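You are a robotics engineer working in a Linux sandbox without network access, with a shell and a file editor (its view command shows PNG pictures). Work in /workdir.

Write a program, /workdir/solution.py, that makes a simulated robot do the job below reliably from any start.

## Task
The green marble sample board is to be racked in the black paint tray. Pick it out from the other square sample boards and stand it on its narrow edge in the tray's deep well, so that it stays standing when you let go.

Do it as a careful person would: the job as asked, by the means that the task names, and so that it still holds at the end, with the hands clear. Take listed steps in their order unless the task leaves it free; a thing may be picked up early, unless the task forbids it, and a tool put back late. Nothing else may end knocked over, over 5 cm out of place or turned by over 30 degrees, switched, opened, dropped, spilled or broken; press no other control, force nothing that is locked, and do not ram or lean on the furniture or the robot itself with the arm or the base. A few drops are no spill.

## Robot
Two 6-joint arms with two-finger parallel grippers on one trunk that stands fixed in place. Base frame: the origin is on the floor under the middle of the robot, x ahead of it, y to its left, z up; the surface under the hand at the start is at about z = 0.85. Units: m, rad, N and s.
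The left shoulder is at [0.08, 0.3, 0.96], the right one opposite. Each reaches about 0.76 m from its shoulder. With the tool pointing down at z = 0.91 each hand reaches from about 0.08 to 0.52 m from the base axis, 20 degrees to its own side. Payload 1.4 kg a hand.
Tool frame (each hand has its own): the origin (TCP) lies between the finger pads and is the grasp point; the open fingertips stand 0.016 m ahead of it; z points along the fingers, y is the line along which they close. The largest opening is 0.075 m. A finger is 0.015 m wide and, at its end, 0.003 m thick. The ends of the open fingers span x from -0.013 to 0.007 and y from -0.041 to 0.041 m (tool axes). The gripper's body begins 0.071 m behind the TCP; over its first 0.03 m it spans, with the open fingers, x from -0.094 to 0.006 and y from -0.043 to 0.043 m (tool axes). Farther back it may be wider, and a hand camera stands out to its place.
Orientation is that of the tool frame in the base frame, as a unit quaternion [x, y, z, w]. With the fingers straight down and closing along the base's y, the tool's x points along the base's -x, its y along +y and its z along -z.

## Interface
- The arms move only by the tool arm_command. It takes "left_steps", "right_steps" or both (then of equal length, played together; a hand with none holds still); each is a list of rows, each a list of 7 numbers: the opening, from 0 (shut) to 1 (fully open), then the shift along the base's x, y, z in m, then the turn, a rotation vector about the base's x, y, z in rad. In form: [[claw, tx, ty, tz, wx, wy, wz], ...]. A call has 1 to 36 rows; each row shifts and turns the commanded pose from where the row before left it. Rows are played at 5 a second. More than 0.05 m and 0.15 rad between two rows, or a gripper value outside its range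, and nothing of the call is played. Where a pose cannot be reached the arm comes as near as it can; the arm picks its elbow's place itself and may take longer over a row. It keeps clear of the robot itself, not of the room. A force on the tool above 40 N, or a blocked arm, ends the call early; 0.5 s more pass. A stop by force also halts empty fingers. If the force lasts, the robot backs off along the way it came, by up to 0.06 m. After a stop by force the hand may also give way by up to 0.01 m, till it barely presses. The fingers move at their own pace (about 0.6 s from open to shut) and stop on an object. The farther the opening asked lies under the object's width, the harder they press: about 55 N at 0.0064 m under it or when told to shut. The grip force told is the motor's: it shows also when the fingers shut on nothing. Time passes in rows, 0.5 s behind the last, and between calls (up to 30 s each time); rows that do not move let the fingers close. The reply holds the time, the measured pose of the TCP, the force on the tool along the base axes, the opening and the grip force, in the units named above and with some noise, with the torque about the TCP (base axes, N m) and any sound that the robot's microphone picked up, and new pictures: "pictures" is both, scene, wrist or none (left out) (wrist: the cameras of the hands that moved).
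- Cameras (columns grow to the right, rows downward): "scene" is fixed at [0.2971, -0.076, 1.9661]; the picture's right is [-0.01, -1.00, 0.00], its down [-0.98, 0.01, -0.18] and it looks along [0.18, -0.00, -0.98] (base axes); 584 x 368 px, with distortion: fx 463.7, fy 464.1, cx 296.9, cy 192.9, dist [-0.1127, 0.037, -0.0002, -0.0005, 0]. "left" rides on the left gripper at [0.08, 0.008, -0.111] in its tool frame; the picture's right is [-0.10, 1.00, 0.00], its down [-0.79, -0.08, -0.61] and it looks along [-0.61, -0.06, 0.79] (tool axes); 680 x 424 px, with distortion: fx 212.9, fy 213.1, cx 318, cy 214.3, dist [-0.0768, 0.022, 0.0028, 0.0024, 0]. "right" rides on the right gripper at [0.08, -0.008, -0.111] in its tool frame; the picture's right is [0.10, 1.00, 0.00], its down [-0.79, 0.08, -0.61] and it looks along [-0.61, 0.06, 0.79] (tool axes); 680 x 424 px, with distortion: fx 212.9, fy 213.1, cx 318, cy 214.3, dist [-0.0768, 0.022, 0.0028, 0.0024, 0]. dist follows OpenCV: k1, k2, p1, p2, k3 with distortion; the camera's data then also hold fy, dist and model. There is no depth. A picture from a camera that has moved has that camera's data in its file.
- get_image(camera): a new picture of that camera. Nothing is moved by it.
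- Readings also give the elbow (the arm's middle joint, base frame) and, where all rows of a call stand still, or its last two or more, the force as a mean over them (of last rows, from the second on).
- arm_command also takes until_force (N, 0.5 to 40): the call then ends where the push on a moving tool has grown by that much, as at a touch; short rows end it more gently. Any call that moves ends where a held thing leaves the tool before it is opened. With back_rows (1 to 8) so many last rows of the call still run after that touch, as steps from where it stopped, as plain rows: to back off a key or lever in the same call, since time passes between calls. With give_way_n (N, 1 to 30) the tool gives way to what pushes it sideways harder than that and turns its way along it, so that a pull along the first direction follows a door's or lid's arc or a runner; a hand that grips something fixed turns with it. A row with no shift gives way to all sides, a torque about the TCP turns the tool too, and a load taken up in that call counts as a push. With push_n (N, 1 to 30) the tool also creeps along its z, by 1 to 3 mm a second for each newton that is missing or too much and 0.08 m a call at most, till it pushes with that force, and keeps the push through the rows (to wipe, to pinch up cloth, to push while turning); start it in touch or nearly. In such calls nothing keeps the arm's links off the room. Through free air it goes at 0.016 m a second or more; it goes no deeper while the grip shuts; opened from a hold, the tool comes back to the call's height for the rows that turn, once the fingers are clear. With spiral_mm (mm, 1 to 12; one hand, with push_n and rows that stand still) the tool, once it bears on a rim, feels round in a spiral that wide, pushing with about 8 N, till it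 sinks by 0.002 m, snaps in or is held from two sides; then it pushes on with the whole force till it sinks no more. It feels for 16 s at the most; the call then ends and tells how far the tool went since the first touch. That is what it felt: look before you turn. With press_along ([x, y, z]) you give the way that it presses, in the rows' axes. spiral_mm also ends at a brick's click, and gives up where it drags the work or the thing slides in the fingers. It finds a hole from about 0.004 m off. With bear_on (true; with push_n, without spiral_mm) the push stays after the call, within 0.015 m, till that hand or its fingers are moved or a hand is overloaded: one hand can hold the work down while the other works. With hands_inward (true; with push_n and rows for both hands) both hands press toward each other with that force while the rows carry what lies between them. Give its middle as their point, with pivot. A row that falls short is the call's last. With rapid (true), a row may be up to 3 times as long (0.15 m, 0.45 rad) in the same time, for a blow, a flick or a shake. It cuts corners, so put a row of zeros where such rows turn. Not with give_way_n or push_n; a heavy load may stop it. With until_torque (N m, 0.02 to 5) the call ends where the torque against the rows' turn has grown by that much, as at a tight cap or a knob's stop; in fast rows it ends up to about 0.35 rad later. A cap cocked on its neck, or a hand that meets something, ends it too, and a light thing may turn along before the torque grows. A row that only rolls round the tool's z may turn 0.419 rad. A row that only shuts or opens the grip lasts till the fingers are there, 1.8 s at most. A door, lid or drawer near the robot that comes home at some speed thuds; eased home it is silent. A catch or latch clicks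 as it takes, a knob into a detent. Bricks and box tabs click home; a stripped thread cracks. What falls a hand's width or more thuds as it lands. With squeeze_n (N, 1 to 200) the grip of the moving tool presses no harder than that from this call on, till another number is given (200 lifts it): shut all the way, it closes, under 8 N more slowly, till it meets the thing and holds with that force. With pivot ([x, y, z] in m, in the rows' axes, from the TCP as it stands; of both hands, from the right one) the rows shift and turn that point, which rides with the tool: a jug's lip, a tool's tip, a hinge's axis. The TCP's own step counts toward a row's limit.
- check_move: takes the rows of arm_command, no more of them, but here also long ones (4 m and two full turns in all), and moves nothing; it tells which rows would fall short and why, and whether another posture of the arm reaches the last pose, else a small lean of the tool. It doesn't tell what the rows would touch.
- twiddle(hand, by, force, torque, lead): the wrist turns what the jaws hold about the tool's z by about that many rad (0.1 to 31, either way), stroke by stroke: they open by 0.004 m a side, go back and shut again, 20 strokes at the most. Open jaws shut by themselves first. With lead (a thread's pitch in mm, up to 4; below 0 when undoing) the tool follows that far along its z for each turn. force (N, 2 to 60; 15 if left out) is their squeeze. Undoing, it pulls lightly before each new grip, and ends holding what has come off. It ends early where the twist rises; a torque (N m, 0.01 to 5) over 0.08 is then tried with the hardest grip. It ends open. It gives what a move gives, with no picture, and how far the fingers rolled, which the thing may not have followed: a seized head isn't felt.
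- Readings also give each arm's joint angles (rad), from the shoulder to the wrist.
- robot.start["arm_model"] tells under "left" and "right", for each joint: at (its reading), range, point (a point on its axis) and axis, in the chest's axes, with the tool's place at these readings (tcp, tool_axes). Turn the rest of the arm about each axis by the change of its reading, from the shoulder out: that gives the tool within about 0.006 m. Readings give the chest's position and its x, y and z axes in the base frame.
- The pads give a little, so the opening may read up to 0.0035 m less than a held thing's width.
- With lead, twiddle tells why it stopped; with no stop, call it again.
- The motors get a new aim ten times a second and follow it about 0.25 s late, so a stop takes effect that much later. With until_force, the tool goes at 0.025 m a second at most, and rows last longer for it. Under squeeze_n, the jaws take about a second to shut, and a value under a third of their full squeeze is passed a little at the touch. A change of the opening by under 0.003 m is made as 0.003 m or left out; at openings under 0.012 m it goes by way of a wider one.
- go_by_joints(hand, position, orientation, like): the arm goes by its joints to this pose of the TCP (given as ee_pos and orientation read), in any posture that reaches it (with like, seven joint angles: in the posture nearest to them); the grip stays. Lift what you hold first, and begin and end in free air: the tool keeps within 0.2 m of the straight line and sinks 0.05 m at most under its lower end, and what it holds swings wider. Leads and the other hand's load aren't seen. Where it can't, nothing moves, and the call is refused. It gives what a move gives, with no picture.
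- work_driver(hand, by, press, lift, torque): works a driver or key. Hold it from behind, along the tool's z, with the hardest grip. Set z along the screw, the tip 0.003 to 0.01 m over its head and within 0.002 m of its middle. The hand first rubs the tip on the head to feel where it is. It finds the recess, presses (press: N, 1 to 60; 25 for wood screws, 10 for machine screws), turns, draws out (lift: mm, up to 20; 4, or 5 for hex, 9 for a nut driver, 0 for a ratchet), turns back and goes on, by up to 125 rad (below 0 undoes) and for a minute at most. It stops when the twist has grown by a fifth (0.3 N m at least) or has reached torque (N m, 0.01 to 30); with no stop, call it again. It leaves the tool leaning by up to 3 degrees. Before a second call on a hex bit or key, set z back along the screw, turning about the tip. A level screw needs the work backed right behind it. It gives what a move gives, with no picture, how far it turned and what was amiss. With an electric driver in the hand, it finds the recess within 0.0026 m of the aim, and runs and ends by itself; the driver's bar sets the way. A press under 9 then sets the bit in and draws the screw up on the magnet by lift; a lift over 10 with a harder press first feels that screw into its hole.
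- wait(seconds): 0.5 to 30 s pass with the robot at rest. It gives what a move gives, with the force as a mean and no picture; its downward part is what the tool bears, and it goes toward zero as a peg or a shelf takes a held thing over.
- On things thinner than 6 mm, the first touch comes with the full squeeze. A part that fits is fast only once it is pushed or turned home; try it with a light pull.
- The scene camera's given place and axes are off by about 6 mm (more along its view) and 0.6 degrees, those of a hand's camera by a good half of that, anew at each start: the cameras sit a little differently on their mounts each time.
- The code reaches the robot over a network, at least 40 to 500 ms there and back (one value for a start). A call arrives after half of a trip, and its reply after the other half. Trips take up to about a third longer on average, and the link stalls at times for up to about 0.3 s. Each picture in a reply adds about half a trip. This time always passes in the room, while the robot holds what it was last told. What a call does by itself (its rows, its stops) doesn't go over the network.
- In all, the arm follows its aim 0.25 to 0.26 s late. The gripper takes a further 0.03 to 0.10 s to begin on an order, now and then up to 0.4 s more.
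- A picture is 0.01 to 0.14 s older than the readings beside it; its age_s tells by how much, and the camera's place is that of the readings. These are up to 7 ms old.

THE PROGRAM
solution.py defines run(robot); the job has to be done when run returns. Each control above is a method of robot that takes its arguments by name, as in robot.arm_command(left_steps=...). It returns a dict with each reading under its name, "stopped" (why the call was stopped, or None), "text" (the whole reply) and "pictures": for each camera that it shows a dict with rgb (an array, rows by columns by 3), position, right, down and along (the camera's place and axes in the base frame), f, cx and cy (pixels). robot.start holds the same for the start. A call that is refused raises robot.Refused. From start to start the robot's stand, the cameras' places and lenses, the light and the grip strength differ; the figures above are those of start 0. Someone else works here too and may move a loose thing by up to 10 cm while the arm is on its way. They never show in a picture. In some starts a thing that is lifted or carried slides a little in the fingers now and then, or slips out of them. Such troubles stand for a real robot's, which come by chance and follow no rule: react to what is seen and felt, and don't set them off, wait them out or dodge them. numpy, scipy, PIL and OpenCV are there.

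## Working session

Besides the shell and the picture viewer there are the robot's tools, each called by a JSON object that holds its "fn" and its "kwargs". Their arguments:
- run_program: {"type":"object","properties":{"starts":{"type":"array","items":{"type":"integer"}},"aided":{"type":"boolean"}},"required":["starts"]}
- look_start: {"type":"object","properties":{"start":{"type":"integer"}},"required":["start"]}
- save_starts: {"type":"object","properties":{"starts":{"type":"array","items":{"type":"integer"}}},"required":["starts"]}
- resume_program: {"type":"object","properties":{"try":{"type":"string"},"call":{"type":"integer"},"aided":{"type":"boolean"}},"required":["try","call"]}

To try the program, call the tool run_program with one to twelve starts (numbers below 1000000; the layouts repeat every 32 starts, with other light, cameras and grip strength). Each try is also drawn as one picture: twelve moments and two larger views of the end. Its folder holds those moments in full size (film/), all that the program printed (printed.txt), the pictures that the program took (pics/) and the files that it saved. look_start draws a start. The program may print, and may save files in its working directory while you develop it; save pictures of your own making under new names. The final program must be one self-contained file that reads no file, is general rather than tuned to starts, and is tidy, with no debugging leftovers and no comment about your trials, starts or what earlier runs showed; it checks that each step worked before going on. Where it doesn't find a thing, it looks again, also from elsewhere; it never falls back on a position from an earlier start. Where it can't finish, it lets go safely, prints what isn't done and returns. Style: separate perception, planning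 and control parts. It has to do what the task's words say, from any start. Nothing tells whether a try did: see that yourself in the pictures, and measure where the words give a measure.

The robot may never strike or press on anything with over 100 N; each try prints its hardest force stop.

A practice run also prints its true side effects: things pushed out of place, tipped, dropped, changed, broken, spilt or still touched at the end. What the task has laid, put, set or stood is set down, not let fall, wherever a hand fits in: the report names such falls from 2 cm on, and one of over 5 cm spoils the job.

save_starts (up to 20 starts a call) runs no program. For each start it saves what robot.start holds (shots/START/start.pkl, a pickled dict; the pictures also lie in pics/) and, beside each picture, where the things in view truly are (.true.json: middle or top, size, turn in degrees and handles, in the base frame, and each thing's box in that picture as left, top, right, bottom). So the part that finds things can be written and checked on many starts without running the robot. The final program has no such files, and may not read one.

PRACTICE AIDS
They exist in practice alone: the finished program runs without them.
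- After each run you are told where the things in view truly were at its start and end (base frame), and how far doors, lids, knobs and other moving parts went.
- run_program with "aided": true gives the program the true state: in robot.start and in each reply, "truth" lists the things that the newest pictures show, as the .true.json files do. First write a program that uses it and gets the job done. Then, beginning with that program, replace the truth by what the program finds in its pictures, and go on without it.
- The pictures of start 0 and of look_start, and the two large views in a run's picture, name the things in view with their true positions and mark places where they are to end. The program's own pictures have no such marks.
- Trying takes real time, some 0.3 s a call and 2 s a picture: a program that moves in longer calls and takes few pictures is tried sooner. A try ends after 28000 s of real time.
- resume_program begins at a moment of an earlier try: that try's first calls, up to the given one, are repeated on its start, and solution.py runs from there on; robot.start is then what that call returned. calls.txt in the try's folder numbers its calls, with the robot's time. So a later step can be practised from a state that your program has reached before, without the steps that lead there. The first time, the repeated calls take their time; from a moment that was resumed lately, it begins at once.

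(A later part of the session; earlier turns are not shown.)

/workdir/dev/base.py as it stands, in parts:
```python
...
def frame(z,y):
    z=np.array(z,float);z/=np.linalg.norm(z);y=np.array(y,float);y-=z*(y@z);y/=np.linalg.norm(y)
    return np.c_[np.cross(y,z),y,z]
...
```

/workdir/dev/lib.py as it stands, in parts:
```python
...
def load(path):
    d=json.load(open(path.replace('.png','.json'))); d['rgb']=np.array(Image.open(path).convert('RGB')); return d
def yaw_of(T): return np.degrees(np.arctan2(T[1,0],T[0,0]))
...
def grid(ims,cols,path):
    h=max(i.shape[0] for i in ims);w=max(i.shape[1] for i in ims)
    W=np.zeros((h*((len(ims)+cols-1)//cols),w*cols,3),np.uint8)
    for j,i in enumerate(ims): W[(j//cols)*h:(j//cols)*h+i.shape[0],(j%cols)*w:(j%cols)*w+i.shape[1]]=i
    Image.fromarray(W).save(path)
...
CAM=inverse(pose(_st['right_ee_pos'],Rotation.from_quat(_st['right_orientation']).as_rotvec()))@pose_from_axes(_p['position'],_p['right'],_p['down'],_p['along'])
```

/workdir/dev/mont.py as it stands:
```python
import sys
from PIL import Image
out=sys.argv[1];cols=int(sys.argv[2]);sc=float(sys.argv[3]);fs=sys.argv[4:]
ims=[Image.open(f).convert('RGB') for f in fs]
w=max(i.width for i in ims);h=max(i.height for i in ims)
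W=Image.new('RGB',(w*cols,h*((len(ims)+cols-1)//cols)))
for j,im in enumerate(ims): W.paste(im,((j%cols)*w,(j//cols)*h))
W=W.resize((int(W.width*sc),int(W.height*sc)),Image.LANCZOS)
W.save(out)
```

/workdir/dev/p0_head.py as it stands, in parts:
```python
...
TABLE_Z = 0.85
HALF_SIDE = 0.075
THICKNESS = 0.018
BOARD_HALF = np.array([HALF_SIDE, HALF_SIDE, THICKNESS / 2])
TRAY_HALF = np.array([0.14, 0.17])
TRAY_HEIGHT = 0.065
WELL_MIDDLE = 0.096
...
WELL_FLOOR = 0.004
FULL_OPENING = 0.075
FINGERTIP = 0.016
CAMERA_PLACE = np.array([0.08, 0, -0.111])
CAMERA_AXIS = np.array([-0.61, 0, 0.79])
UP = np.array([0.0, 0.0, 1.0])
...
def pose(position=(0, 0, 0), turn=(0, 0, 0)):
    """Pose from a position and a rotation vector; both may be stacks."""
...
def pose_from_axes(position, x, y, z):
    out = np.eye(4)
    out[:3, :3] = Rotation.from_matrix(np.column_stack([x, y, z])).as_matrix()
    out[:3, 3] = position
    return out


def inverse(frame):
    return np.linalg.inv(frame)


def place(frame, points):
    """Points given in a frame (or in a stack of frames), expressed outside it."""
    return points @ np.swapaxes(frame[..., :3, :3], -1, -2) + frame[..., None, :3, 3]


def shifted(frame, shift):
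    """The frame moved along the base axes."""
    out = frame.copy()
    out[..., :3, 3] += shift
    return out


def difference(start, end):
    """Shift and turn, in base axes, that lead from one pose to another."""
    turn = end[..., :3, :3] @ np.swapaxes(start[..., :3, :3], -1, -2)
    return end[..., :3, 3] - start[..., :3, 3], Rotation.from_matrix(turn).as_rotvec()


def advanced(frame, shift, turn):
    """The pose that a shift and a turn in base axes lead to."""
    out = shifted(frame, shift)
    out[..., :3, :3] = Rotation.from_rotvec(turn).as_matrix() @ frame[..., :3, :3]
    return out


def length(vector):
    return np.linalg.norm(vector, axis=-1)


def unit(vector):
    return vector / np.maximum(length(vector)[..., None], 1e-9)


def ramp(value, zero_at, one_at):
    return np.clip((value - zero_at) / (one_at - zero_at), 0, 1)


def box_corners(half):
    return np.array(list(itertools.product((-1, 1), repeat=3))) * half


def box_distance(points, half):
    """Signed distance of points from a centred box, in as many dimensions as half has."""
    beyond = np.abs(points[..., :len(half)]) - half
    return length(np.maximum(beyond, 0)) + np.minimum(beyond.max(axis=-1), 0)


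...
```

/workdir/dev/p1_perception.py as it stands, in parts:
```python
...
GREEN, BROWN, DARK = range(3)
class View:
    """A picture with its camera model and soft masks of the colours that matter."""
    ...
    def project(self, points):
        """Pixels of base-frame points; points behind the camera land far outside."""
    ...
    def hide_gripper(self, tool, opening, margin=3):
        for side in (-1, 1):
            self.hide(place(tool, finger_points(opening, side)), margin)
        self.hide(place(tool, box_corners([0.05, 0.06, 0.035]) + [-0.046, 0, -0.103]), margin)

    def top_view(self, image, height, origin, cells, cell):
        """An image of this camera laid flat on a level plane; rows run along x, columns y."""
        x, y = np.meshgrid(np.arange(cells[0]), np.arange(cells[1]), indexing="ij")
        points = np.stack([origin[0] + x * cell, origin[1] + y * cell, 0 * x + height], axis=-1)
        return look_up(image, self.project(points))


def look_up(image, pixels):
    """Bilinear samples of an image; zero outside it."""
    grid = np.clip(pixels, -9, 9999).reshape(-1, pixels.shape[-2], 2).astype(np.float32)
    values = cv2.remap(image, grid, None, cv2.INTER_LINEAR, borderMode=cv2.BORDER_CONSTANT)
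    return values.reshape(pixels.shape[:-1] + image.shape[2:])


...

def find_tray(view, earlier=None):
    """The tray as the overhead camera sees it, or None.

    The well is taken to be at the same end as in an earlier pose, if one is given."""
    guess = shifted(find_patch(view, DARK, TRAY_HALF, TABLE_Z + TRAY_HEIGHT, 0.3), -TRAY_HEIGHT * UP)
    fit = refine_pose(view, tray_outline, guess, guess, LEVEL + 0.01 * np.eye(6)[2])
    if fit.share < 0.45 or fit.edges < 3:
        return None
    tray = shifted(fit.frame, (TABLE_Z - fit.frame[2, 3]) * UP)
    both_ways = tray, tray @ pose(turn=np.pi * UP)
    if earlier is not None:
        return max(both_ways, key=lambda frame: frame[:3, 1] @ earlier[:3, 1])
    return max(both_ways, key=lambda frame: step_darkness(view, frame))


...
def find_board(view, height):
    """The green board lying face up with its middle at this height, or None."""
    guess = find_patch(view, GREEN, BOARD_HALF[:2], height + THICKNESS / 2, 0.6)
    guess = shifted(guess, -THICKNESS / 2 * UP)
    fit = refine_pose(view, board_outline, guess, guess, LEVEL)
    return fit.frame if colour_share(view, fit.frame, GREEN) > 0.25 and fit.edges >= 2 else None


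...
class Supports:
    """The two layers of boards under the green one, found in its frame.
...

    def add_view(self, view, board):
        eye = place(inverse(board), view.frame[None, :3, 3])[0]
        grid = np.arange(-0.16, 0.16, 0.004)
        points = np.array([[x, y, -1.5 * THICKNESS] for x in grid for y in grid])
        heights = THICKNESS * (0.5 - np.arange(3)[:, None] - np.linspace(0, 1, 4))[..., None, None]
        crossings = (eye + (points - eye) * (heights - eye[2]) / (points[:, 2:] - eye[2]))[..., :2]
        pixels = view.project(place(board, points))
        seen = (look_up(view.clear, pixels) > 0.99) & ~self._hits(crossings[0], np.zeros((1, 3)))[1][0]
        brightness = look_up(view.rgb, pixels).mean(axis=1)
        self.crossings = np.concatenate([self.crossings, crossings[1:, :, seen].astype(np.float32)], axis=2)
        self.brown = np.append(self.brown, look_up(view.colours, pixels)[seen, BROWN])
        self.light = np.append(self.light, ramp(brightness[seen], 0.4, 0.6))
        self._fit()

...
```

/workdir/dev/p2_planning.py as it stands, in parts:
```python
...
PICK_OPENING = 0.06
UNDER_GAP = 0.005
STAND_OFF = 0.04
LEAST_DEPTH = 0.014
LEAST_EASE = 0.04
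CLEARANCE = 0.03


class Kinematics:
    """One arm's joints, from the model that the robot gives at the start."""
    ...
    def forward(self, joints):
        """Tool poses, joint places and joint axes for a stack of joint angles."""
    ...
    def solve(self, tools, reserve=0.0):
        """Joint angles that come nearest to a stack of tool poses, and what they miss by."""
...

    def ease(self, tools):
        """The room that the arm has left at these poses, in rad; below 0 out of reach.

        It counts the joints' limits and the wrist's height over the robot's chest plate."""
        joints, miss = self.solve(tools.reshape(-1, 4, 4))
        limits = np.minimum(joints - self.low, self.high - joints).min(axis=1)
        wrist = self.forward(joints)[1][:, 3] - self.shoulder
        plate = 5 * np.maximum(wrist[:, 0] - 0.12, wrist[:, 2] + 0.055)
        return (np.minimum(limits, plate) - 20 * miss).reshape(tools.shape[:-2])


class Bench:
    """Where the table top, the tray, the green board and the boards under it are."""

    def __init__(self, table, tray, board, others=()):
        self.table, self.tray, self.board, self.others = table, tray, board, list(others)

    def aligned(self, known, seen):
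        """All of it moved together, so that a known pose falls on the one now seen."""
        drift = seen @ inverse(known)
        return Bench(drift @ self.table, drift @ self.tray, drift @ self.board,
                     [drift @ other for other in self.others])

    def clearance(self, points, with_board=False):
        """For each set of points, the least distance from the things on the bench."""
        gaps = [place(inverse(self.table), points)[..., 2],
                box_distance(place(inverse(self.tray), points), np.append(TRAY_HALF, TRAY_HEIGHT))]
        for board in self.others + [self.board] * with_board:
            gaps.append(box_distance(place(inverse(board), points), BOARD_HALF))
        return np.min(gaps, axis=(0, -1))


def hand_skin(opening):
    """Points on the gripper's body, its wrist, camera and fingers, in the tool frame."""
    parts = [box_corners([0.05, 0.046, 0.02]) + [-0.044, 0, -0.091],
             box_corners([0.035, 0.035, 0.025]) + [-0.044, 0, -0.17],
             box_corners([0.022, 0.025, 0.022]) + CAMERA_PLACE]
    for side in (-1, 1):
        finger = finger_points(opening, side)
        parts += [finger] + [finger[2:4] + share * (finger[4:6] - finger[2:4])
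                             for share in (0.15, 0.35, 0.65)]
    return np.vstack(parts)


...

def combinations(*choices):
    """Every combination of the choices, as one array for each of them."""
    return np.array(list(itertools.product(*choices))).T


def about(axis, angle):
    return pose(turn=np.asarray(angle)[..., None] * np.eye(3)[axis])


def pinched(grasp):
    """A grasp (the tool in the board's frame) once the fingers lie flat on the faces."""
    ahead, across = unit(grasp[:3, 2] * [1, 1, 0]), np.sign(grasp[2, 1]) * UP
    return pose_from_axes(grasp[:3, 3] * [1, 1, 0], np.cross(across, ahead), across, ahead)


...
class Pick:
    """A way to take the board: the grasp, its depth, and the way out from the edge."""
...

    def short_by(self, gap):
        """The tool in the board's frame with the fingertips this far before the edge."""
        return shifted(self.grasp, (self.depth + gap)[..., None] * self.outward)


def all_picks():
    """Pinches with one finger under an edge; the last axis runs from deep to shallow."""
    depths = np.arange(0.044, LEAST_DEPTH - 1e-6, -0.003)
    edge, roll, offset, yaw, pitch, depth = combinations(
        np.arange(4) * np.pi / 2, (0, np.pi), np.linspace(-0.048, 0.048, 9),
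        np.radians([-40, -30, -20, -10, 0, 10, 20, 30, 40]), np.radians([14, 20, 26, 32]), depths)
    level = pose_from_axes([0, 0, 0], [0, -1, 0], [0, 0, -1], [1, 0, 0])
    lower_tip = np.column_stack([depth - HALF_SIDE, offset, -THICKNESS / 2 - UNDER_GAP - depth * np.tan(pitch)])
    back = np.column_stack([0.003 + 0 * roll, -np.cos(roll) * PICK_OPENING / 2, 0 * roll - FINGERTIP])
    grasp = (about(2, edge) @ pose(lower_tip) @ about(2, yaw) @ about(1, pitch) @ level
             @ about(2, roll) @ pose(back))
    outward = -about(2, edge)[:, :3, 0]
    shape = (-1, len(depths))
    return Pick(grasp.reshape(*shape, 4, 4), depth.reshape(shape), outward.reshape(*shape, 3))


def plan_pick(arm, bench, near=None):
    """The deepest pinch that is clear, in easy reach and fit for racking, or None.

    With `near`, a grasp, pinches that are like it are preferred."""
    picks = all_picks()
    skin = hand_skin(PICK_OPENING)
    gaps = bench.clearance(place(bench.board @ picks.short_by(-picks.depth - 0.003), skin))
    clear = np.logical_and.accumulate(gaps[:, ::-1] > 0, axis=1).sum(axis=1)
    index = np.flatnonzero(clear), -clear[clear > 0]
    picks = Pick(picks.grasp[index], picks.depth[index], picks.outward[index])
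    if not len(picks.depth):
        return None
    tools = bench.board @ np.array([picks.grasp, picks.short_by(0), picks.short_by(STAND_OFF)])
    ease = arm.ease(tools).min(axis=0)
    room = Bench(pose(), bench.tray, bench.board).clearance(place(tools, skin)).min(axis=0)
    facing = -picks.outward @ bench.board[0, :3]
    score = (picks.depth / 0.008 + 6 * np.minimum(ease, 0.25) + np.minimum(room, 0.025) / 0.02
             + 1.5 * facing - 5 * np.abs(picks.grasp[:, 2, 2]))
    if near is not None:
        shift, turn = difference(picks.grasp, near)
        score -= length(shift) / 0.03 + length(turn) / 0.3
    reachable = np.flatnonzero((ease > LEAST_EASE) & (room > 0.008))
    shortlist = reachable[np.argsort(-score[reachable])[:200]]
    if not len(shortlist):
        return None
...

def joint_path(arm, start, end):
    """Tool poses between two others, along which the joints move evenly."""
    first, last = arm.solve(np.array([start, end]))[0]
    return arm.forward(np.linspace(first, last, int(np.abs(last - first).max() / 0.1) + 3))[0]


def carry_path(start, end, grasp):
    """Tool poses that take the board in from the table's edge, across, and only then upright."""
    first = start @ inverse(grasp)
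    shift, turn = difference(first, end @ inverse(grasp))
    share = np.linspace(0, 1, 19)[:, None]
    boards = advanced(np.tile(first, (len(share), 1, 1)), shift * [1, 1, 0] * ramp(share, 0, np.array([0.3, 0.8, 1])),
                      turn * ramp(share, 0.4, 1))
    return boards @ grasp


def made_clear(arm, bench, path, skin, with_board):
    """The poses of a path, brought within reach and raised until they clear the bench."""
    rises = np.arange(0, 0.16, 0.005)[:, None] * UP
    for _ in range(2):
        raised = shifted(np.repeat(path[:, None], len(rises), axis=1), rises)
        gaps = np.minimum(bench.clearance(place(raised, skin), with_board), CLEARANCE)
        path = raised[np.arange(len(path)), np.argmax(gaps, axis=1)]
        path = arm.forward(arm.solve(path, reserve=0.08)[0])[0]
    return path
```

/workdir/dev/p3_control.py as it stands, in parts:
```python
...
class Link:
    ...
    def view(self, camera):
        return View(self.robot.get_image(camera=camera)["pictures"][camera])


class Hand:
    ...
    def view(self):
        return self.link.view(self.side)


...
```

View /tmp/m.png

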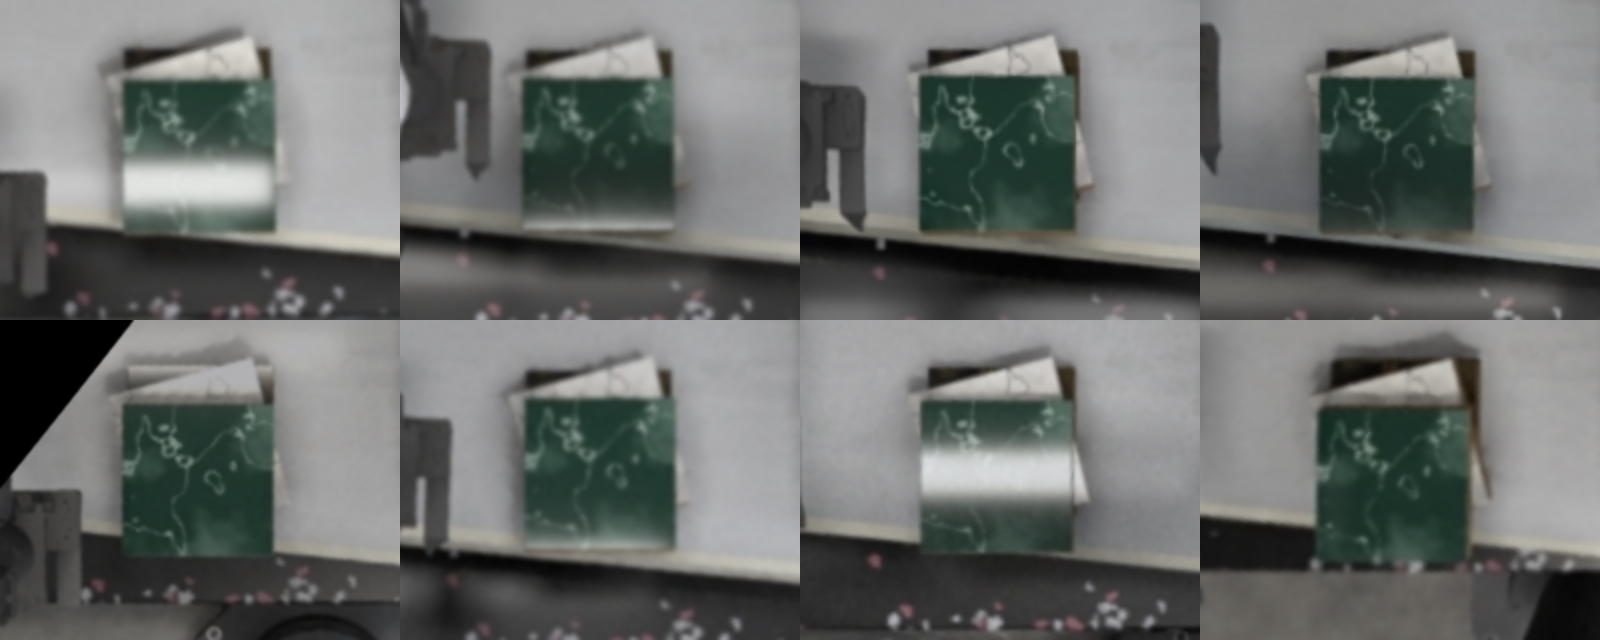

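```bash
cd /workdir/dev; python3 - <<'E'
s=open('p1_perception.py').read()
s=s.replace('''def find_tray(view, earlier=None):''','''def find_table(view):
    """The table's frame, on the longest line that has dark before it and light behind it."""
    yaw, reach = combinations(np.radians(np.arange(-25, 25.1, 1)), np.arange(0.15, 0.6, 0.004))
    frames = pose(TABLE_Z * UP, yaw[:, None] * UP) @ pose(reach[:, None] * [1, 0, 0])
    line = np.linspace(-0.6, 0.6, 120)[:, None] * [0, 1, 0]
    dark = view.colours[..., DARK]
    before, behind = (look_up(mask * view.clear, view.project(place(frames, line + [inward, 0, 0])))
                      for mask, inward in ((dark, -0.004), (1 - dark, 0.004)))
    return frames[np.argmax((before * behind).sum(axis=1))]


def find_tray(view, earlier=None):''')
s=s.replace("def add_view(self, view, board):","def add_view(self, view, board, table):")
s=s.replace('''        brightness = look_up(view.rgb, pixels).mean(axis=1)
''','''        seen &= place(inverse(table) @ board, np.insert(crossings[2, -1], 2, 0, axis=1))[:, 0] > 0.008
        brightness = look_up(view.rgb, pixels).mean(axis=1)
''')
open('p1_perception.py','w').write(s)
s=open('p2_planning.py').read()
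blk='''def combinations(*choices):
    """Every combination of the choices, as one array for each of them."""
    return np.array(list(itertools.product(*choices))).T


def about(axis, angle):
    return pose(turn=np.asarray(angle)[..., None] * np.eye(3)[axis])


'''
s=s.replace(blk,''); open('p2_planning.py','w').write(s)
h=open('p0_head.py').read().replace('def box_corners(half):',blk+'def box_corners(half):'); open('p0_head.py','w').write(h)
E
cat > t_sup.py <<'E'
from lib import *
import re,sys
from multiprocessing import Pool
def P(m):
    a=np.array(m[0].split(),float)/1000; r=np.radians(np.array(m[1].split(),float)); return pose(a,r)
def one(d):
    L=open(d+'/log.txt').read()
    bs=[P(m) for m in re.findall(r'    board \[(.*?)\]r\[(.*?)\] tips.*sup \[',L)]
    if len(bs)<2: return None
    sc=View(load(sorted(glob.glob(d+'/pics/*scene.png'))[1])); table=find_table(sc); b0=find_board(sc,0.895)
    fs=sorted(glob.glob(d+'/pics/*right.png'))[1:3]
    S=Supports(); out=[]
    for f,b in zip(fs,bs):
        v=View(load(f)); tool=v.frame@inverse(CAM); v.hide_gripper(tool,0.06)
        S.add_view(v,b,b@inverse(b0)@table); q=S.squares
        out.append(np.round(q*[1000,1000,57.3]).astype(int).tolist())
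    rel=inverse(b0)@table
    return d.split('/')[-1],'edge',round(place(inverse(table),b0[None,:3,3])[0,0]*1000),round(yaw_of(table)),out
if __name__=='__main__':
    ds=sorted(sum((glob.glob(f'../runs/{a}_*') for a in sys.argv[1:]),[]))
    for r in Pool(4).map(one,ds):
        if r: print(*r)
E
nproc; time python3 t_sup.py 012 013 014
```

```text
2
012_start0 edge 77 -6 [[[30, -1, 14], [39, 0, 0]], [[31, -2, 13], [40, 1, 0]]]
012_start32 edge 85 -6 [[[29, -1, 15], [39, 0, 1]], [[31, -1, 14], [41, 0, -1]]]
012_start33 edge 72 -6 [[[28, -1, 16], [41, -1, 0]], [[30, -1, 14], [41, -1, 0]]]
012_start34 edge 276 0 [[[31, -1, 14], [38, 3, 1]], [[30, -1, 15], [41, 4, 0]]]
012_start35 edge 289 0 [[[30, -1, 14], [40, 4, 0]], [[29, -2, 15], [40, 3, 0]]]
012_start36 edge 266 0 [[[29, -2, 14], [39, 0, 0]], [[29, -1, 16], [40, 0, 0]]]
012_start37 edge 74 -6 [[[30, -2, 13], [39, -1, 1]], [[31, -1, 14], [41, 0, 0]]]
012_start38 edge 75 -6 [[[30, -1, 14], [39, 0, 0]], [[30, -1, 14], [41, 0, 0]]]
012_start39 edge 75 -6 [[[40, -9, 6], [32, 7, 6]], [[30, -1, 15], [41, 0, 0]]]
012_start40 edge 78 -6 [[[30, -1, 14], [40, 1, 0]], [[30, -1, 15], [43, 3, 1]]]
012_start41 edge 77 -6 [[[30, -1, 14], [39, 1, 0]], [[30, -1, 14], [39, 1, 0]]]
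012_start9 edge 80 -6 [[[30, -1, 14], [40, 1, 0]], [[30, -1, 14], [40, 1, 0]]]
013_start39 edge 75 -6 [[[25, 2, 18], [31, 5, 7]], [[33, -2, 12], [38, 1, 1]]]
013_start42 edge 83 -6 [[[29, -1, 14], [38, 3, 1]], [[29, -1, 14], [41, 0, 0]]]
013_start43 edge 78 -6 [[[29, -2, 14], [39, 0, 0]], [[29, -2, 13], [40, 0, 0]]]
013_start44 edge 80 -6 [[[30, -1, 14], [41, 0, 0]], [[30, -1, 14], [41, 0, 0]]]
013_start45 edge 72 -6 [[[30, -1, 14], [39, 1, 0]], [[30, -1, 14], [40, 0, 0]]]
013_start46 edge 73 -6 [[[30, -1, 15], [39, 4, 1]], [[30, -1, 15], [41, 2, -1]]]
013_start47 edge 276 0 [[[29, -1, 15], [40, 1, 1]], [[29, -1, 15], [41, 1, -1]]]
013_start48 edge 71 -6 [[[4, 10, 31], [16, 15, 18]], [[30, -1, 15], [39, 1, 0]]]
013_start49 edge 239 0 [[[32, -2, 12], [40, 0, 0]], [[30, -1, 14], [40, 0, 0]]]
013_start50 edge 79 -7 [[[29, -1, 15], [40, 0, 0]], [[30, -1, 13], [41, 1, 0]]]
013_start51 edge 75 -6 [[[31, -2, 13], [40, 3, 0]], [[29, -2, 15], [40, 3, 0]]]
013_start52 edge 79 -6 [[[30, -1, 14], [40, 3, 1]], [[30, -1, 14], [39, 1, 1]]]
014_start53 edge 75 -6 [[[26, 1, 18], [37, 0, 0]], [[28, -1, 16], [43, 0, 1]]]
014_start55 edge 81 -6 [[[23, 1, 19], [39, 1, 1]], [[27, -1, 16], [40, 1, 0]]]
014_start56 edge 81 -6 [[[30, 0, 13], [38, 6, 4]], [[28, 0, 16], [40, 1, 1]]]
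014_start57 edge 79 -5 [[[28, -1, 15], [38, 3, 1]], [[29, -2, 14], [42, 2, 1]]]
014_start58 edge 73 -6 [[[29, -1, 14], [38, 2, 2]], [[29, -2, 14], [47, 2, 2]]]
014_start64 edge 76 -6 [[[26, -1, 18], [38, -1, 1]], [[27, -1, 16], [43, 0, 1]]]
014_start65 edge 237 0 [[[28, -1, 15], [39, -1, 0]], [[29, -2, 15], [39, 0, 0]]]
014_start66 edge 73 -6 [[[29, -1, 14], [40, 2, 3]], [[31, -3, 13], [43, 3, 0]]]
014_start67 edge 74 -6 [[[30, -1, 13], [39, 3, 0]], [[29, -1, 14], [42, 2, 1]]]
014_start68 edge 69 -6 [[[31, -2, 13], [39, 4, 0]], [[30, -2, 13], [39, 1, 1]]]
014_start69 edge 77 -6 [[[29, -2, 14], [40, 3, 1]], [[31, -2, 13], [43, 3, 0]]]
real	0m42.022s
user	1m15.661s
sys	0m7.049s
```

```bash
cd /workdir/dev; python3 - <<'E'
s=open('p1_perception.py').read()
old=s[s.index('    dark = view.colours[..., DARK]\n    before'):s.index('def find_tray')]
new='''    light = ramp(view.rgb.mean(axis=-1), 0.65, 0.85)
    before, behind = (look_up(mask * view.clear, view.project(place(frames, line + [inward, 0, 0])))
                      for mask, inward in ((view.colours[..., DARK], -0.005), (light, 0.005)))
    return frames[np.argmax((before * behind).sum(axis=1))]


'''
s=s.replace(old,new);open('p1_perception.py','w').write(s)
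E
cat > t_edge.py <<'E'
from lib import *
out=[]
for k in range(32):
    f=glob.glob(f'../shots/{k}/pics/*scene.png')[0]; v=View(load(f)); t=find_table(v); b=find_board(v,0.895)
    out.append((k,None if b is None else round(place(inverse(t),b[None,:3,3])[0,0]*1000),round(yaw_of(t))))
print(out);out=[]
for d in sorted(glob.glob('../runs/01[234]*')):
    v=View(load(sorted(glob.glob(d+'/pics/*scene.png'))[1])); t=find_table(v); b=find_board(v,0.895)
    out.append((round(place(inverse(t),b[None,:3,3])[0,0]*1000),round(yaw_of(t))))
print(out)
E
time python3 t_edge.py
```

```text
[(0, 73, -6), (1, 70, -6), (2, 74, -6), (3, 74, -6), (4, 75, -6), (5, 75, -7), (6, 75, -5), (7, 75, -6), (8, 76, -6), (9, 75, -6), (10, 67, -7), (11, 71, -6), (12, 71, -5), (13, 71, -6), (14, 81, -6), (15, 73, -6), (16, 76, -6), (17, 70, -6), (18, 75, -6), (19, 71, -5), (20, 75, -6), (21, 73, -6), (22, 84, -6), (23, 71, -6), (24, 71, -7), (25, 71, -6), (26, 76, -6), (27, 72, -6), (28, 73, -6), (29, 73, -6), (30, 73, -6), (31, 69, -6)]
[(73, -6), (81, -6), (72, -6), (71, -5), (70, -6), (75, -7), (74, -6), (75, -6), (75, -6), (74, -6), (73, -6), (76, -6), (75, -6), (79, -6), (74, -6), (80, -6), (72, -6), (69, -6), (70, -6), (71, -6), (239, 0), (75, -7), (75, -6), (75, -6), (75, -6), (76, -6), (77, -6), (81, -6), (71, -6), (73, -6), (76, -6), (71, -6), (73, -6), (74, -6), (69, -6), (77, -6)]
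real	0m16.163s
user	0m14.407s
sys	0m2.185s
```

```bash
cd /workdir/dev; cat > /tmp/v.py <<'E'
import sys; sys.path.insert(0,'/workdir/dev')
from lib import *
ims=[]
for r in ['013_start49','013_start47']:
    v=View(load(sorted(glob.glob(f'/workdir/runs/{r}/pics/*scene.png'))[1]))
    top=v.top_view(v.rgb,0.85,(0.1,-0.7),(250,470),0.003)
    ims.append(np.clip(top*170,0,255).astype(np.uint8)[::-1,::-1])
grid(ims,2,'/tmp/m.png')
E
python3 /tmp/v.py
```

```text
(no output)
```

View /tmp/m.png

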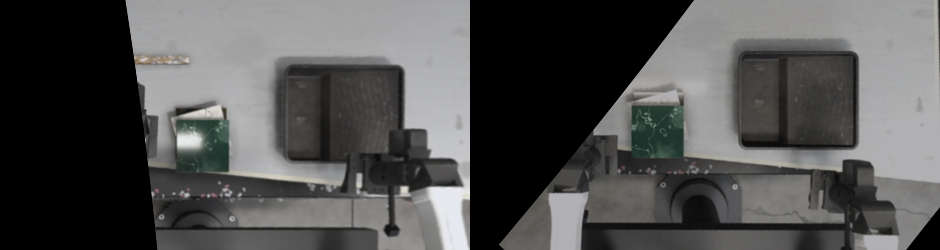

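```bash
cd /workdir/dev; sed -i 's/np.arange(0.15, 0.6, 0.004))/np.arange(0.22, 0.6, 0.004))/' p1_perception.py; python3 t_edge.py | tail -1; ls ../runs/014_start58 ../runs/014_start58/film | tr '\n' ' '; python3 mont.py /tmp/m.png 2 1 ../runs/014_start54/pics/00[09]_right.png ../runs/014_start58/film/*0[45]*
```

```text
[(75, -6), (83, -6), (70, -6), (73, -5), (72, -6), (71, -6), (72, -6), (73, -6), (73, -6), (76, -6), (75, -6), (78, -6), (73, -6), (81, -6), (76, -6), (78, -6), (70, -6), (71, -6), (68, -6), (69, -6), (72, -6), (73, -7), (77, -6), (77, -6), (73, -6), (74, -6), (79, -6), (79, -6), (77, -5), (71, -6), (74, -6), (73, -6), (71, -6), (72, -6), (71, -6), (75, -6)]
../runs/014_start58: calls.txt film film.png log.txt pics printed.txt solution.py  ../runs/014_start58/film: 00_0s.png 01_3s.png 02_12s.png 03_12s.png 04_22s.png 05_27s.png 06_32s.png 07_38s.png 08_44s.png 09_49s.png 10_51s.png 11_51s.png 
```

View /tmp/m.png

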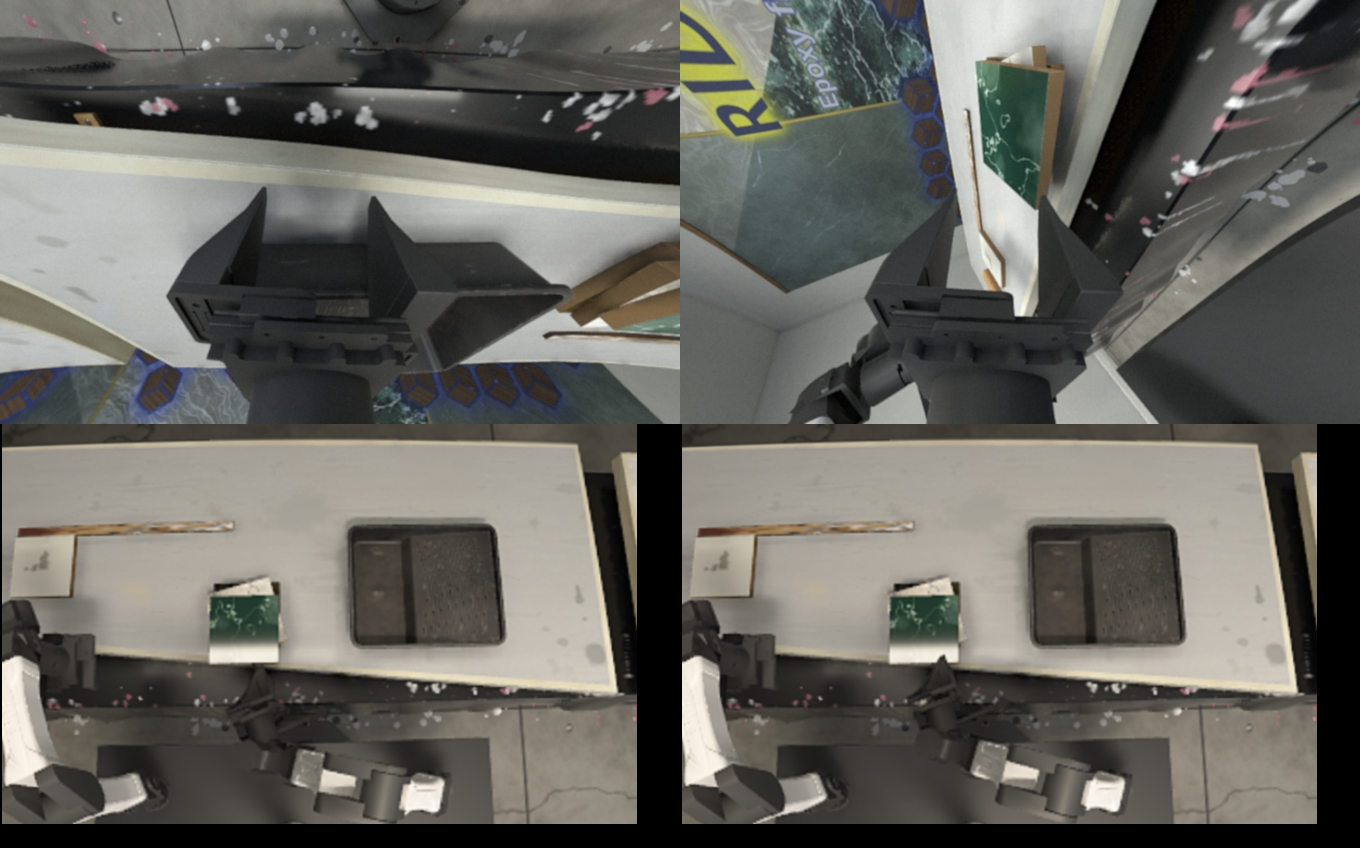

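```bash
cd /workdir/dev; mkdir -p old2; cp p*.py devtail.py old2/; cat t_plan.py | head -40; cat t_plan3.py
```

```text
from lib import *
def true_bench(s):
    th={t['name'].split()[0]:t for t in json.load(open(f'../shots/{s}/pics/000_scene.true.json'))['things']}
    f=lambda n:pose(th[n]['centre'],np.radians(th[n]['yaw']+90)*UP)
    tray=f('paint');tray[2,3]=TABLE_Z
    return Bench(pose([0,0,TABLE_Z]),tray,f('green'),[f('white'),f('black')])
def desc(T): 
    z=T[:3,2]; return f"p{T[:3,3]} yaw{np.degrees(np.arctan2(z[1],z[0])):.0f} pitch{np.degrees(np.arcsin(-z[2])):.0f} y{T[:3,1].round(1)}"
if __name__=='__main__':
  for s in range(7):
    st=pickle.load(open(f'../shots/{s}/start.pkl','rb'));arm=Kinematics(st,'right');b=true_bench(s)
    t0=time.time();p0=plan_pick(arm,Bench(b.table,b.tray,b.board));t1=time.time()
    p=plan_pick(arm,b);t2=time.time()
    print(s,b.board[:3,3],'t',round(t1-t0,1),round(t2-t1,1))
    print('  nominal',desc(p0.grasp),p0.depth.round(3))
    print('  pick',desc(p.grasp),p.depth.round(3),'ease',arm.ease(b.board@np.array([p.grasp,p.short_by(0.035)])))
    g=pinched(p.grasp);stand,m=best_racking(arm,b,g[None]);T=b.tray@stand[0]@g
    H=plan_hover(arm,b,stand[0],g)
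    print('  place',stand[0][:3,3],desc(T),arm.ease(T).round(2),m,' hover',desc(H),arm.ease(H).round(2))
    L=plan_look(arm,b,p0);print('  look',desc(L),arm.ease(L).round(2))
from t_plan import *
for s in (0,2,5):
    st=pickle.load(open(f'../shots/{s}/start.pkl','rb'));arm=Kinematics(st,'right');b=true_bench(s)
    for d in ([0,0],[0.1,0],[0.07,0.07],[0,0.1],[-0.06,0.07],[0.07,-0.07]):
        b2=Bench(b.table,shifted(b.tray,[*d,0]),b.board,b.others);t0=time.time();p=plan_pick(arm,b2)
        if p is None: print(s,d,'none');continue
        g=pinched(p.grasp);stand,m=best_racking(arm,b2,g[None]);T=b2.tray@stand[0]@g;H=plan_hover(arm,b2,stand[0],g)
        f=lambda T:desc(T).split('] ')[1].split(' y[')[0]
        print(s,d,desc(p.grasp)[:44],p.depth.round(3),'|',stand[0][0,3],f(T),arm.ease(T).round(2),'|',f(H),arm.ease(H).round(2),round(time.time()-t0,1))
```

```bash
cd /workdir/dev; python3 - <<'E'
s=open('p2_planning.py').read()

# ---- Bench
old=s[s.index('class Bench:'):s.index('def hand_skin')]
new='''class Bench:
    """Where the table top, the tray, the green board and the boards under it are."""

    def __init__(self, table, tray, board, others=()):
        self.table, self.tray, self.board, self.others = table, tray, board, list(others)

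    def moved(self, drift):
        return Bench(drift @ self.table, drift @ self.tray, drift @ self.board,
                     [drift @ other for other in self.others])

    def aligned(self, known, seen):
        """All of it moved together, so that a known pose falls on the one now seen."""
        return self.moved(seen @ inverse(known))

    def clearance(self, points, with_board=False):
        """For each set of points, the least distance from the things on the bench."""
        inward, _, height = np.moveaxis(place(inverse(self.table), points), -1, 0)
        gaps = [np.maximum(height, np.minimum(-inward - 0.015, height + ROOM_UNDER_EDGE)),
                tray_distance(self.tray, points)]
        for board in self.others + [self.board] * with_board:
            gaps.append(box_distance(place(inverse(board), points), BOARD_HALF))
        return np.min(gaps, axis=(0, -1))


def tray_distance(tray, points):
    """Distance of points from the tray, taken as solid up to its rim."""
    return box_distance(place(inverse(tray), points), np.append(TRAY_HALF, TRAY_HEIGHT))


'''
s=s.replace(old,new)
s=s.replace("CLEARANCE = 0.03\n","CLEARANCE = 0.03\nROOM_UNDER_EDGE = 0.05\n")

old=s[s.index('def all_picks'):s.index('def joint_path')]
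new='''def all_picks():
    """Pinches with one finger under an edge; the last axis runs from deep to shallow."""
    depths = np.arange(0.044, LEAST_DEPTH - 1e-6, -0.003)
    edge, roll, offset, yaw, pitch, depth = combinations(
        np.arange(4) * np.pi / 2, (0, np.pi), np.linspace(-0.048, 0.048, 9),
        np.radians(np.arange(-50, 51, 10)), np.radians([14, 20, 26, 32]), depths)
    under = THICKNESS / 2 + UNDER_GAP + depth * np.tan(pitch)
    lower_tip = np.column_stack([depth - HALF_SIDE, offset, -under])
    level = pose_from_axes([0, 0, 0], [0, -1, 0], [0, 0, -1], [1, 0, 0])
    tip_to_tool = np.cos(roll)[:, None] * [0, -PICK_OPENING / 2, 0] + [0.003, 0, -FINGERTIP]
    grasp = (about(2, edge) @ pose(lower_tip) @ about(2, yaw) @ about(1, pitch) @ level
             @ about(2, roll) @ pose(tip_to_tool))
    outward = -about(2, edge)[:, :3, 0]
    shape = (-1, len(depths))
    return Pick(grasp.reshape(*shape, 4, 4), depth.reshape(shape), outward.reshape(*shape, 3))


def plan_pick(arm, bench, tray, near=None):
    """The deepest pinch that is clear, in easy reach and fit for racking in a tray, or None.

    With `near`, a pick, those that are like it are preferred."""
    picks = all_picks()
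    skin = hand_skin(PICK_OPENING)
    gaps = bench.clearance(place(bench.board @ picks.short_by(-picks.depth - 0.003), skin))
    clear = np.logical_and.accumulate(gaps[:, ::-1] > 0, axis=1).sum(axis=1)
    if not clear.any():
        return None
    picks = picks[np.flatnonzero(clear), -clear[clear > 0]]
    tools = bench.board @ np.array([picks.grasp, picks.short_by(0), picks.short_by(STAND_OFF)])
    ease = arm.ease(tools).min(axis=0)
    room = tray_distance(bench.tray, place(tools, skin)).min(axis=(0, 2))
    facing = -picks.outward @ bench.board[0, :3]
    score = (np.minimum(picks.depth, 0.035) / 0.008 + 6 * np.minimum(ease, 0.25)
             + np.minimum(room, 0.025) / 0.02 + 1.5 * facing - 5 * np.abs(picks.grasp[:, 2, 2]))
    if near is not None:
        shift, turn = difference(picks.grasp, near.grasp)
        score -= length(shift) / 0.03 + length(turn) / 0.3
    reachable = np.flatnonzero((ease > LEAST_EASE) & (room > 0.008))
    shortlist = reachable[np.argsort(-score[reachable])[:200]]
    if not len(shortlist):
        return None
    _, merit = best_stands(arm, tray, np.array([pinched(picks.grasp[k]) for k in shortlist]))
    if not np.isfinite(merit.max()):
        return None
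    return picks[shortlist[np.argmax(score[shortlist] + merit)]]


def footed(boards, height):
    """Poses of the board, moved up or down so that its lowest corner is at this height."""
    lowest = place(boards, box_corners(BOARD_HALF))[..., 2].min(axis=-1)
    return shifted(boards, (height - lowest)[..., None] * UP)


def best_stands(arm, tray, grasps, leans=(0,)):
    """For each grasp, the best pose of the board on the well's floor, and its merit.

    The poses are in the tray's frame.  A lean, within the board's own plane, sets one
    corner down first, for the sake of reach."""
    along, yaw, face, edge, lean = combinations(
        (-0.033, -0.018, 0, 0.018, 0.033), (-0.2, 0, 0.2), (-np.pi / 2, np.pi / 2),
        np.arange(4) * np.pi / 2, leans)
    middle = pose(along[:, None] * [1, 0, 0] + [0, WELL_MIDDLE, 0])
    stands = footed(middle @ about(2, yaw) @ about(0, face) @ about(2, edge + lean), WELL_FLOOR)
    tools = tray @ stands @ grasps[:, None]
    usable = (tools[..., 2, 2] < -0.3) & (tools[..., 2, 0] < 0.2)
    usable[usable] = tray_distance(tray, place(tools[usable], hand_skin(FULL_OPENING))).min(1) > 0.01
    ease = np.full(usable.shape, -1.0)
    if usable.any():
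        ease[usable] = np.minimum(arm.ease(tools[usable]), arm.ease(shifted(tools[usable], 0.04 * UP)))
    slant = np.arccos(np.clip(-tools[..., 2, 2], -1, 1))
    merit = (10 * np.minimum(ease, 0.25) - 5 * np.maximum(slant - 0.7, 0)
             - 6 * np.abs(yaw) - 20 * np.abs(along) - 25 * np.abs(lean))
    merit[ease < LEAST_EASE] = -np.inf
    return stands[np.argmax(merit, axis=1)], merit.max(axis=1)


def plan_hover(arm, tray, stand, grasp):
    """The tool's pose with the board over the well, leaning as little as the reach allows."""
    lean = np.radians([0, 7, -7, 14, -14, 21, -21, 28, -28])
    tools = tray @ footed(stand @ about(2, lean), TRAY_HEIGHT + CLEARANCE) @ grasp
    return tools[np.argmax(np.minimum(arm.ease(tools), 0.16) - 0.1 * np.abs(lean))]


def off_axis(tools, point):
    """The angle between the axis of the hand's camera and its line of sight to a point."""
    sight = unit(place(inverse(tools), point[None])[..., 0, :] - CAMERA_PLACE)
    return np.arccos(np.clip(sight @ CAMERA_AXIS, -1, 1))


def plan_tray_look(arm, tray, stand, grasp, least_back):
    """A hover that is drawn back toward the robot until the camera has the well in view."""
    well = place(tray, np.array([[0, WELL_MIDDLE, TRAY_HEIGHT]]))[0]
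    for back in np.linspace(least_back, 0.15, 5):
        hover = plan_hover(arm, shifted(tray, [-back, 0, 0]), stand, grasp)
        if off_axis(hover, well) < 0.63:
            break
    return hover


def plan_board_look(arm, bench, pick, rise):
    """A pose this far above the way into a pinch, with the hand's camera aimed at the board."""
    before = shifted(bench.board @ pick.short_by(STAND_OFF + 0.01), rise * UP)
    swing, dip = combinations(np.linspace(-0.5, 0.5, 9), (0, 0.15, 0.3))
    looks = np.tile(before, (len(dip), 1, 1))
    looks = advanced(looks, 0, dip[:, None] * unit(np.cross(UP, before[:3, 2])))
    looks = advanced(looks, 0, swing[:, None] * UP)
    astray = np.maximum(off_axis(looks, bench.board[:3, 3]) - 0.25, 0)
    room = np.minimum(bench.clearance(place(looks, hand_skin(PICK_OPENING))), 0.02)
    ease = np.minimum(arm.ease(looks), 0.15)
    return looks[np.argmax(4 * ease + 50 * room - astray - 0.1 * (np.abs(swing) + dip))]


def plan_lookout(arm, number):
    """A pose near the robot, with the fingers down, that leaves the bench in plain view."""
    offset = LOOKOUTS[number] * [1, np.sign(arm.shoulder[1]), 1]
    return arm.nearest(shifted(about(1, np.pi), arm.shoulder + offset)[None])[0]


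'''
s=s.replace(old,new)
s=s.replace("ROOM_UNDER_EDGE = 0.05\n","ROOM_UNDER_EDGE = 0.05\nLOOKOUTS = np.array([[0.2, 0.12, 0.03], [0.22, -0.08, 0.07]])\n")
s=s.replace('''    def ease(self, tools):''','''    def nearest(self, tools):
        """The poses nearest to these that the arm reaches with some room to spare."""
        return self.forward(self.solve(tools, reserve=0.08)[0])[0]

    def ease(self, tools):''')
s=s.replace("path = arm.forward(arm.solve(path, reserve=0.08)[0])[0]","path = arm.nearest(path)")
s=s.replace('''    def short_by(self, gap):''','''    def __getitem__(self, index):
        return Pick(self.grasp[index], self.depth[index], self.outward[index])

    def short_by(self, gap):''')
old=s[s.index('    boards = advanced(np.tile(first'):s.index('def made_clear')]
new='''    shifts = shift * [1, 1, 0] * ramp(share, 0, np.array([0.3, 0.8, 1]))
    return advanced(np.tile(first, (len(share), 1, 1)), shifts, turn * ramp(share, 0.4, 1)) @ grasp


'''
s=s.replace(old,new)
open('p2_planning.py','w').write(s)
E
cat > t_plan.py <<'E'
from lib import *
def true_bench(s):
    th={t['name'].split()[0]:t for t in json.load(open(f'../shots/{s}/pics/000_scene.true.json'))['things']}
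    f=lambda n:pose(th[n]['centre'],np.radians(th[n]['yaw']+90)*UP)
    tray=f('paint');tray[2,3]=TABLE_Z
    table=pose([*f('green')[:2,3],TABLE_Z],np.radians(-6)*UP)@pose([-0.074,0,0])
    return Bench(table,tray,f('green'),[f('white'),f('black')])
def ang(T):
    z=T[:3,2]; return f"yaw{np.degrees(np.arctan2(z[1],z[0])):.0f} pitch{np.degrees(np.arcsin(-z[2])):.0f}"
def desc(T): return f"{np.round(T[:3,3]*1000).astype(int)} "+ang(T)
if __name__=='__main__':
  for s in (0,2,5):
    st=pickle.load(open(f'../shots/{s}/start.pkl','rb'));arm=Kinematics(st,'right');b=true_bench(s)
    print(s,b.board[:3,3],b.tray[:3,3],[desc(plan_lookout(arm,k)) for k in (0,1)])
    for d in ([0,0,0],[0.1,0,0.02],[0.07,0.07,0.02],[0,0.1,0],[-0.06,0.07,-0.02],[0.07,-0.07,0.025]):
        b2=Bench(b.table,shifted(b.tray,[*d[:2],0]),b.board,b.others);tr=shifted(b.tray,d);t0=time.time()
        p0=plan_pick(arm,Bench(b2.table,b2.tray,b2.board),b2.tray); p=plan_pick(arm,b2,tr,p0)
        if p is None: print(s,d,'none');continue
        g=pinched(p.grasp);stand,m=best_stands(arm,tr,g[None],np.radians([0,5,-5,10,-10]));T=tr@stand[0]@g;H=plan_hover(arm,tr,stand[0],g);V=plan_tray_look(arm,tr,stand[0],g,0)
        print(' ',d,p0 and desc(p0.grasp),'|',desc(p.grasp),p.depth.round(3),arm.ease(b.board@p.grasp).round(2),'|',stand[0][[0,2],3],ang(T),arm.ease(T).round(2),'|',ang(H),arm.ease(H).round(2),'| back',(H-V)[0,3].round(2),ang(V),round(time.time()-t0,1))
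E
python3 t_plan.py
```

```text
0 [0.51  0.1   0.895] [ 0.6  -0.3   0.85] ['[ 280 -420  990] yaw-9 pitchnan', '[ 316 -215 1028] yaw16 pitch86']
  [0, 0, 0] [-43 -43  10] yaw30 pitch14 | [-49 -55  11] yaw30 pitch14 0.032 0.3 | [0.    0.079] yaw-0 pitch60 0.61 | yaw-0 pitch53 0.43 | back 0.0 yaw-0 pitch53 3.3
  [0.1, 0, 0.02] [-45 -16  10] yaw50 pitch14 | [-63 -16  14] yaw50 pitch14 0.02 0.55 | [0.    0.079] yaw0 pitch50 0.72 | yaw0 pitch43 0.44 | back 0.0 yaw0 pitch43 3.2
  [0.07, 0.07, 0.02] [-45 -16  10] yaw50 pitch14 | [-60 -28  13] yaw50 pitch14 0.023 0.56 | [0.    0.079] yaw0 pitch50 0.68 | yaw0 pitch43 0.37 | back 0.0 yaw0 pitch43 3.0
  [0, 0.1, 0] [-43 -55  10] yaw30 pitch14 | [-49 -55  11] yaw30 pitch14 0.032 0.3 | [-0.018  0.079] yaw-0 pitch60 0.52 | yaw-0 pitch53 0.3 | back 0.0 yaw-0 pitch53 3.0
  [-0.06, 0.07, -0.02] [-41  40  10] yaw40 pitch14 | [-64   5  15] yaw30 pitch14 0.017 0.33 | [0.    0.079] yaw-0 pitch60 0.55 | yaw-0 pitch53 0.3 | back 0.03 yaw-0 pitch60 2.9
  [0.07, -0.07, 0.025] [-45 -28  10] yaw50 pitch14 | [-54 -52  12] yaw50 pitch14 0.029 0.56 | [0.    0.079] yaw0 pitch50 0.67 | yaw0 pitch43 0.46 | back 0.03 yaw0 pitch50 3.2
2 [0.46  0.25  0.895] [ 0.55 -0.15  0.85] ['[ 280 -420  990] yaw-17 pitch90', '[ 316 -216 1028] yaw16 pitch86']
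  [0, 0, 0] [-43 -43  10] yaw30 pitch14 | [-49 -55  11] yaw30 pitch14 0.032 0.32 | [0.    0.079] yaw-0 pitch60 0.5 | yaw-0 pitch53 0.26 | back 0.0 yaw-0 pitch53 3.3
  [0.1, 0, 0.02] [-45 -16  10] yaw50 pitch14 | [-57 -40  12] yaw50 pitch14 0.026 0.45 | [-0.033  0.079] yaw0 pitch50 0.62 | yaw0 pitch43 0.29 | back 0.0 yaw0 pitch43 3.3
  [0.07, 0.07, 0.02] [-40 -44  10] yaw50 pitch14 | [-49 -56  12] yaw50 pitch14 0.029 0.3 | [-0.018  0.079] yaw-0 pitch40 0.79 | yaw-0 pitch33 0.55 | back 0.03 yaw-0 pitch40 3.4
  [0, 0.1, 0] [-46 -38  10] yaw30 pitch14 | [-55 -38  12] yaw30 pitch14 0.029 0.31 | [0.    0.079] yaw0 pitch30 0.84 | yaw0 pitch30 0.84 | back 0.08 yaw0 pitch30 2.9
  [-0.06, 0.07, -0.02] [-41  28  10] yaw40 pitch14 | [-39  -1   0] yaw30 pitch32 0.032 0.62 | [-0.018  0.079] yaw-0 pitch60 0.49 | yaw-0 pitch53 0.15 | back 0.0 yaw-0 pitch53 2.6
  [0.07, -0.07, 0.025] [-41 -32  10] yaw40 pitch14 | [-47 -56  11] yaw40 pitch14 0.032 0.3 | [0.    0.079] yaw-0 pitch50 0.71 | yaw-0 pitch43 0.52 | back 0.0 yaw-0 pitch43 4.1
5 [0.41  0.1   0.895] [ 0.5  -0.3   0.85] ['[ 280 -420  990] yaw80 pitch90', '[ 316 -215 1028] yaw16 pitch86']
  [0, 0, 0] [-44 -30  10] yaw20 pitch14 | [-47 -54  10] yaw20 pitch14 0.035 0.33 | [0.    0.079] yaw-0 pitch70 0.51 | yaw-0 pitch63 0.3 | back 0.0 yaw-0 pitch63 4.6
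  [0.1, 0, 0.02] [-43 -43  10] yaw30 pitch14 | [-49 -55  11] yaw30 pitch14 0.032 0.31 | [0.    0.079] yaw-0 pitch60 0.52 | yaw-0 pitch53 0.3 | back 0.0 yaw-0 pitch53 4.9
  [0.07, 0.07, 0.02] [-43 -43  10] yaw30 pitch14 | [-49 -55  11] yaw30 pitch14 0.032 0.31 | [0.    0.079] yaw-0 pitch60 0.52 | yaw-0 pitch53 0.29 | back 0.0 yaw-0 pitch53 5.4
  [0, 0.1, 0] [-41  40  10] yaw40 pitch14 | [-55 -31  12] yaw30 pitch14 0.026 0.32 | [0.    0.079] yaw-0 pitch60 0.62 | yaw-0 pitch60 0.17 | back 0.0 yaw-0 pitch60 5.3
  [-0.06, 0.07, -0.02] [-37  41   8] yaw30 pitch14 | [-59  -6  13] yaw20 pitch14 0.023 0.36 | [0.    0.079] yaw-0 pitch70 0.5 | yaw-0 pitch63 0.26 | back 0.0 yaw-0 pitch63 4.5
  [0.07, -0.07, 0.025] [-43 -43  10] yaw30 pitch14 | [-49 -55  11] yaw30 pitch14 0.032 0.31 | [0.    0.079] yaw-0 pitch60 0.61 | yaw-0 pitch53 0.41 | back 0.0 yaw-0 pitch53 4.9/workdir/dev/t_plan.py:9: RuntimeWarning: invalid value encountered in arcsin
  z=T[:3,2]; return f"yaw{np.degrees(np.arctan2(z[1],z[0])):.0f} pitch{np.degrees(np.arcsin(-z[2])):.0f}"
```

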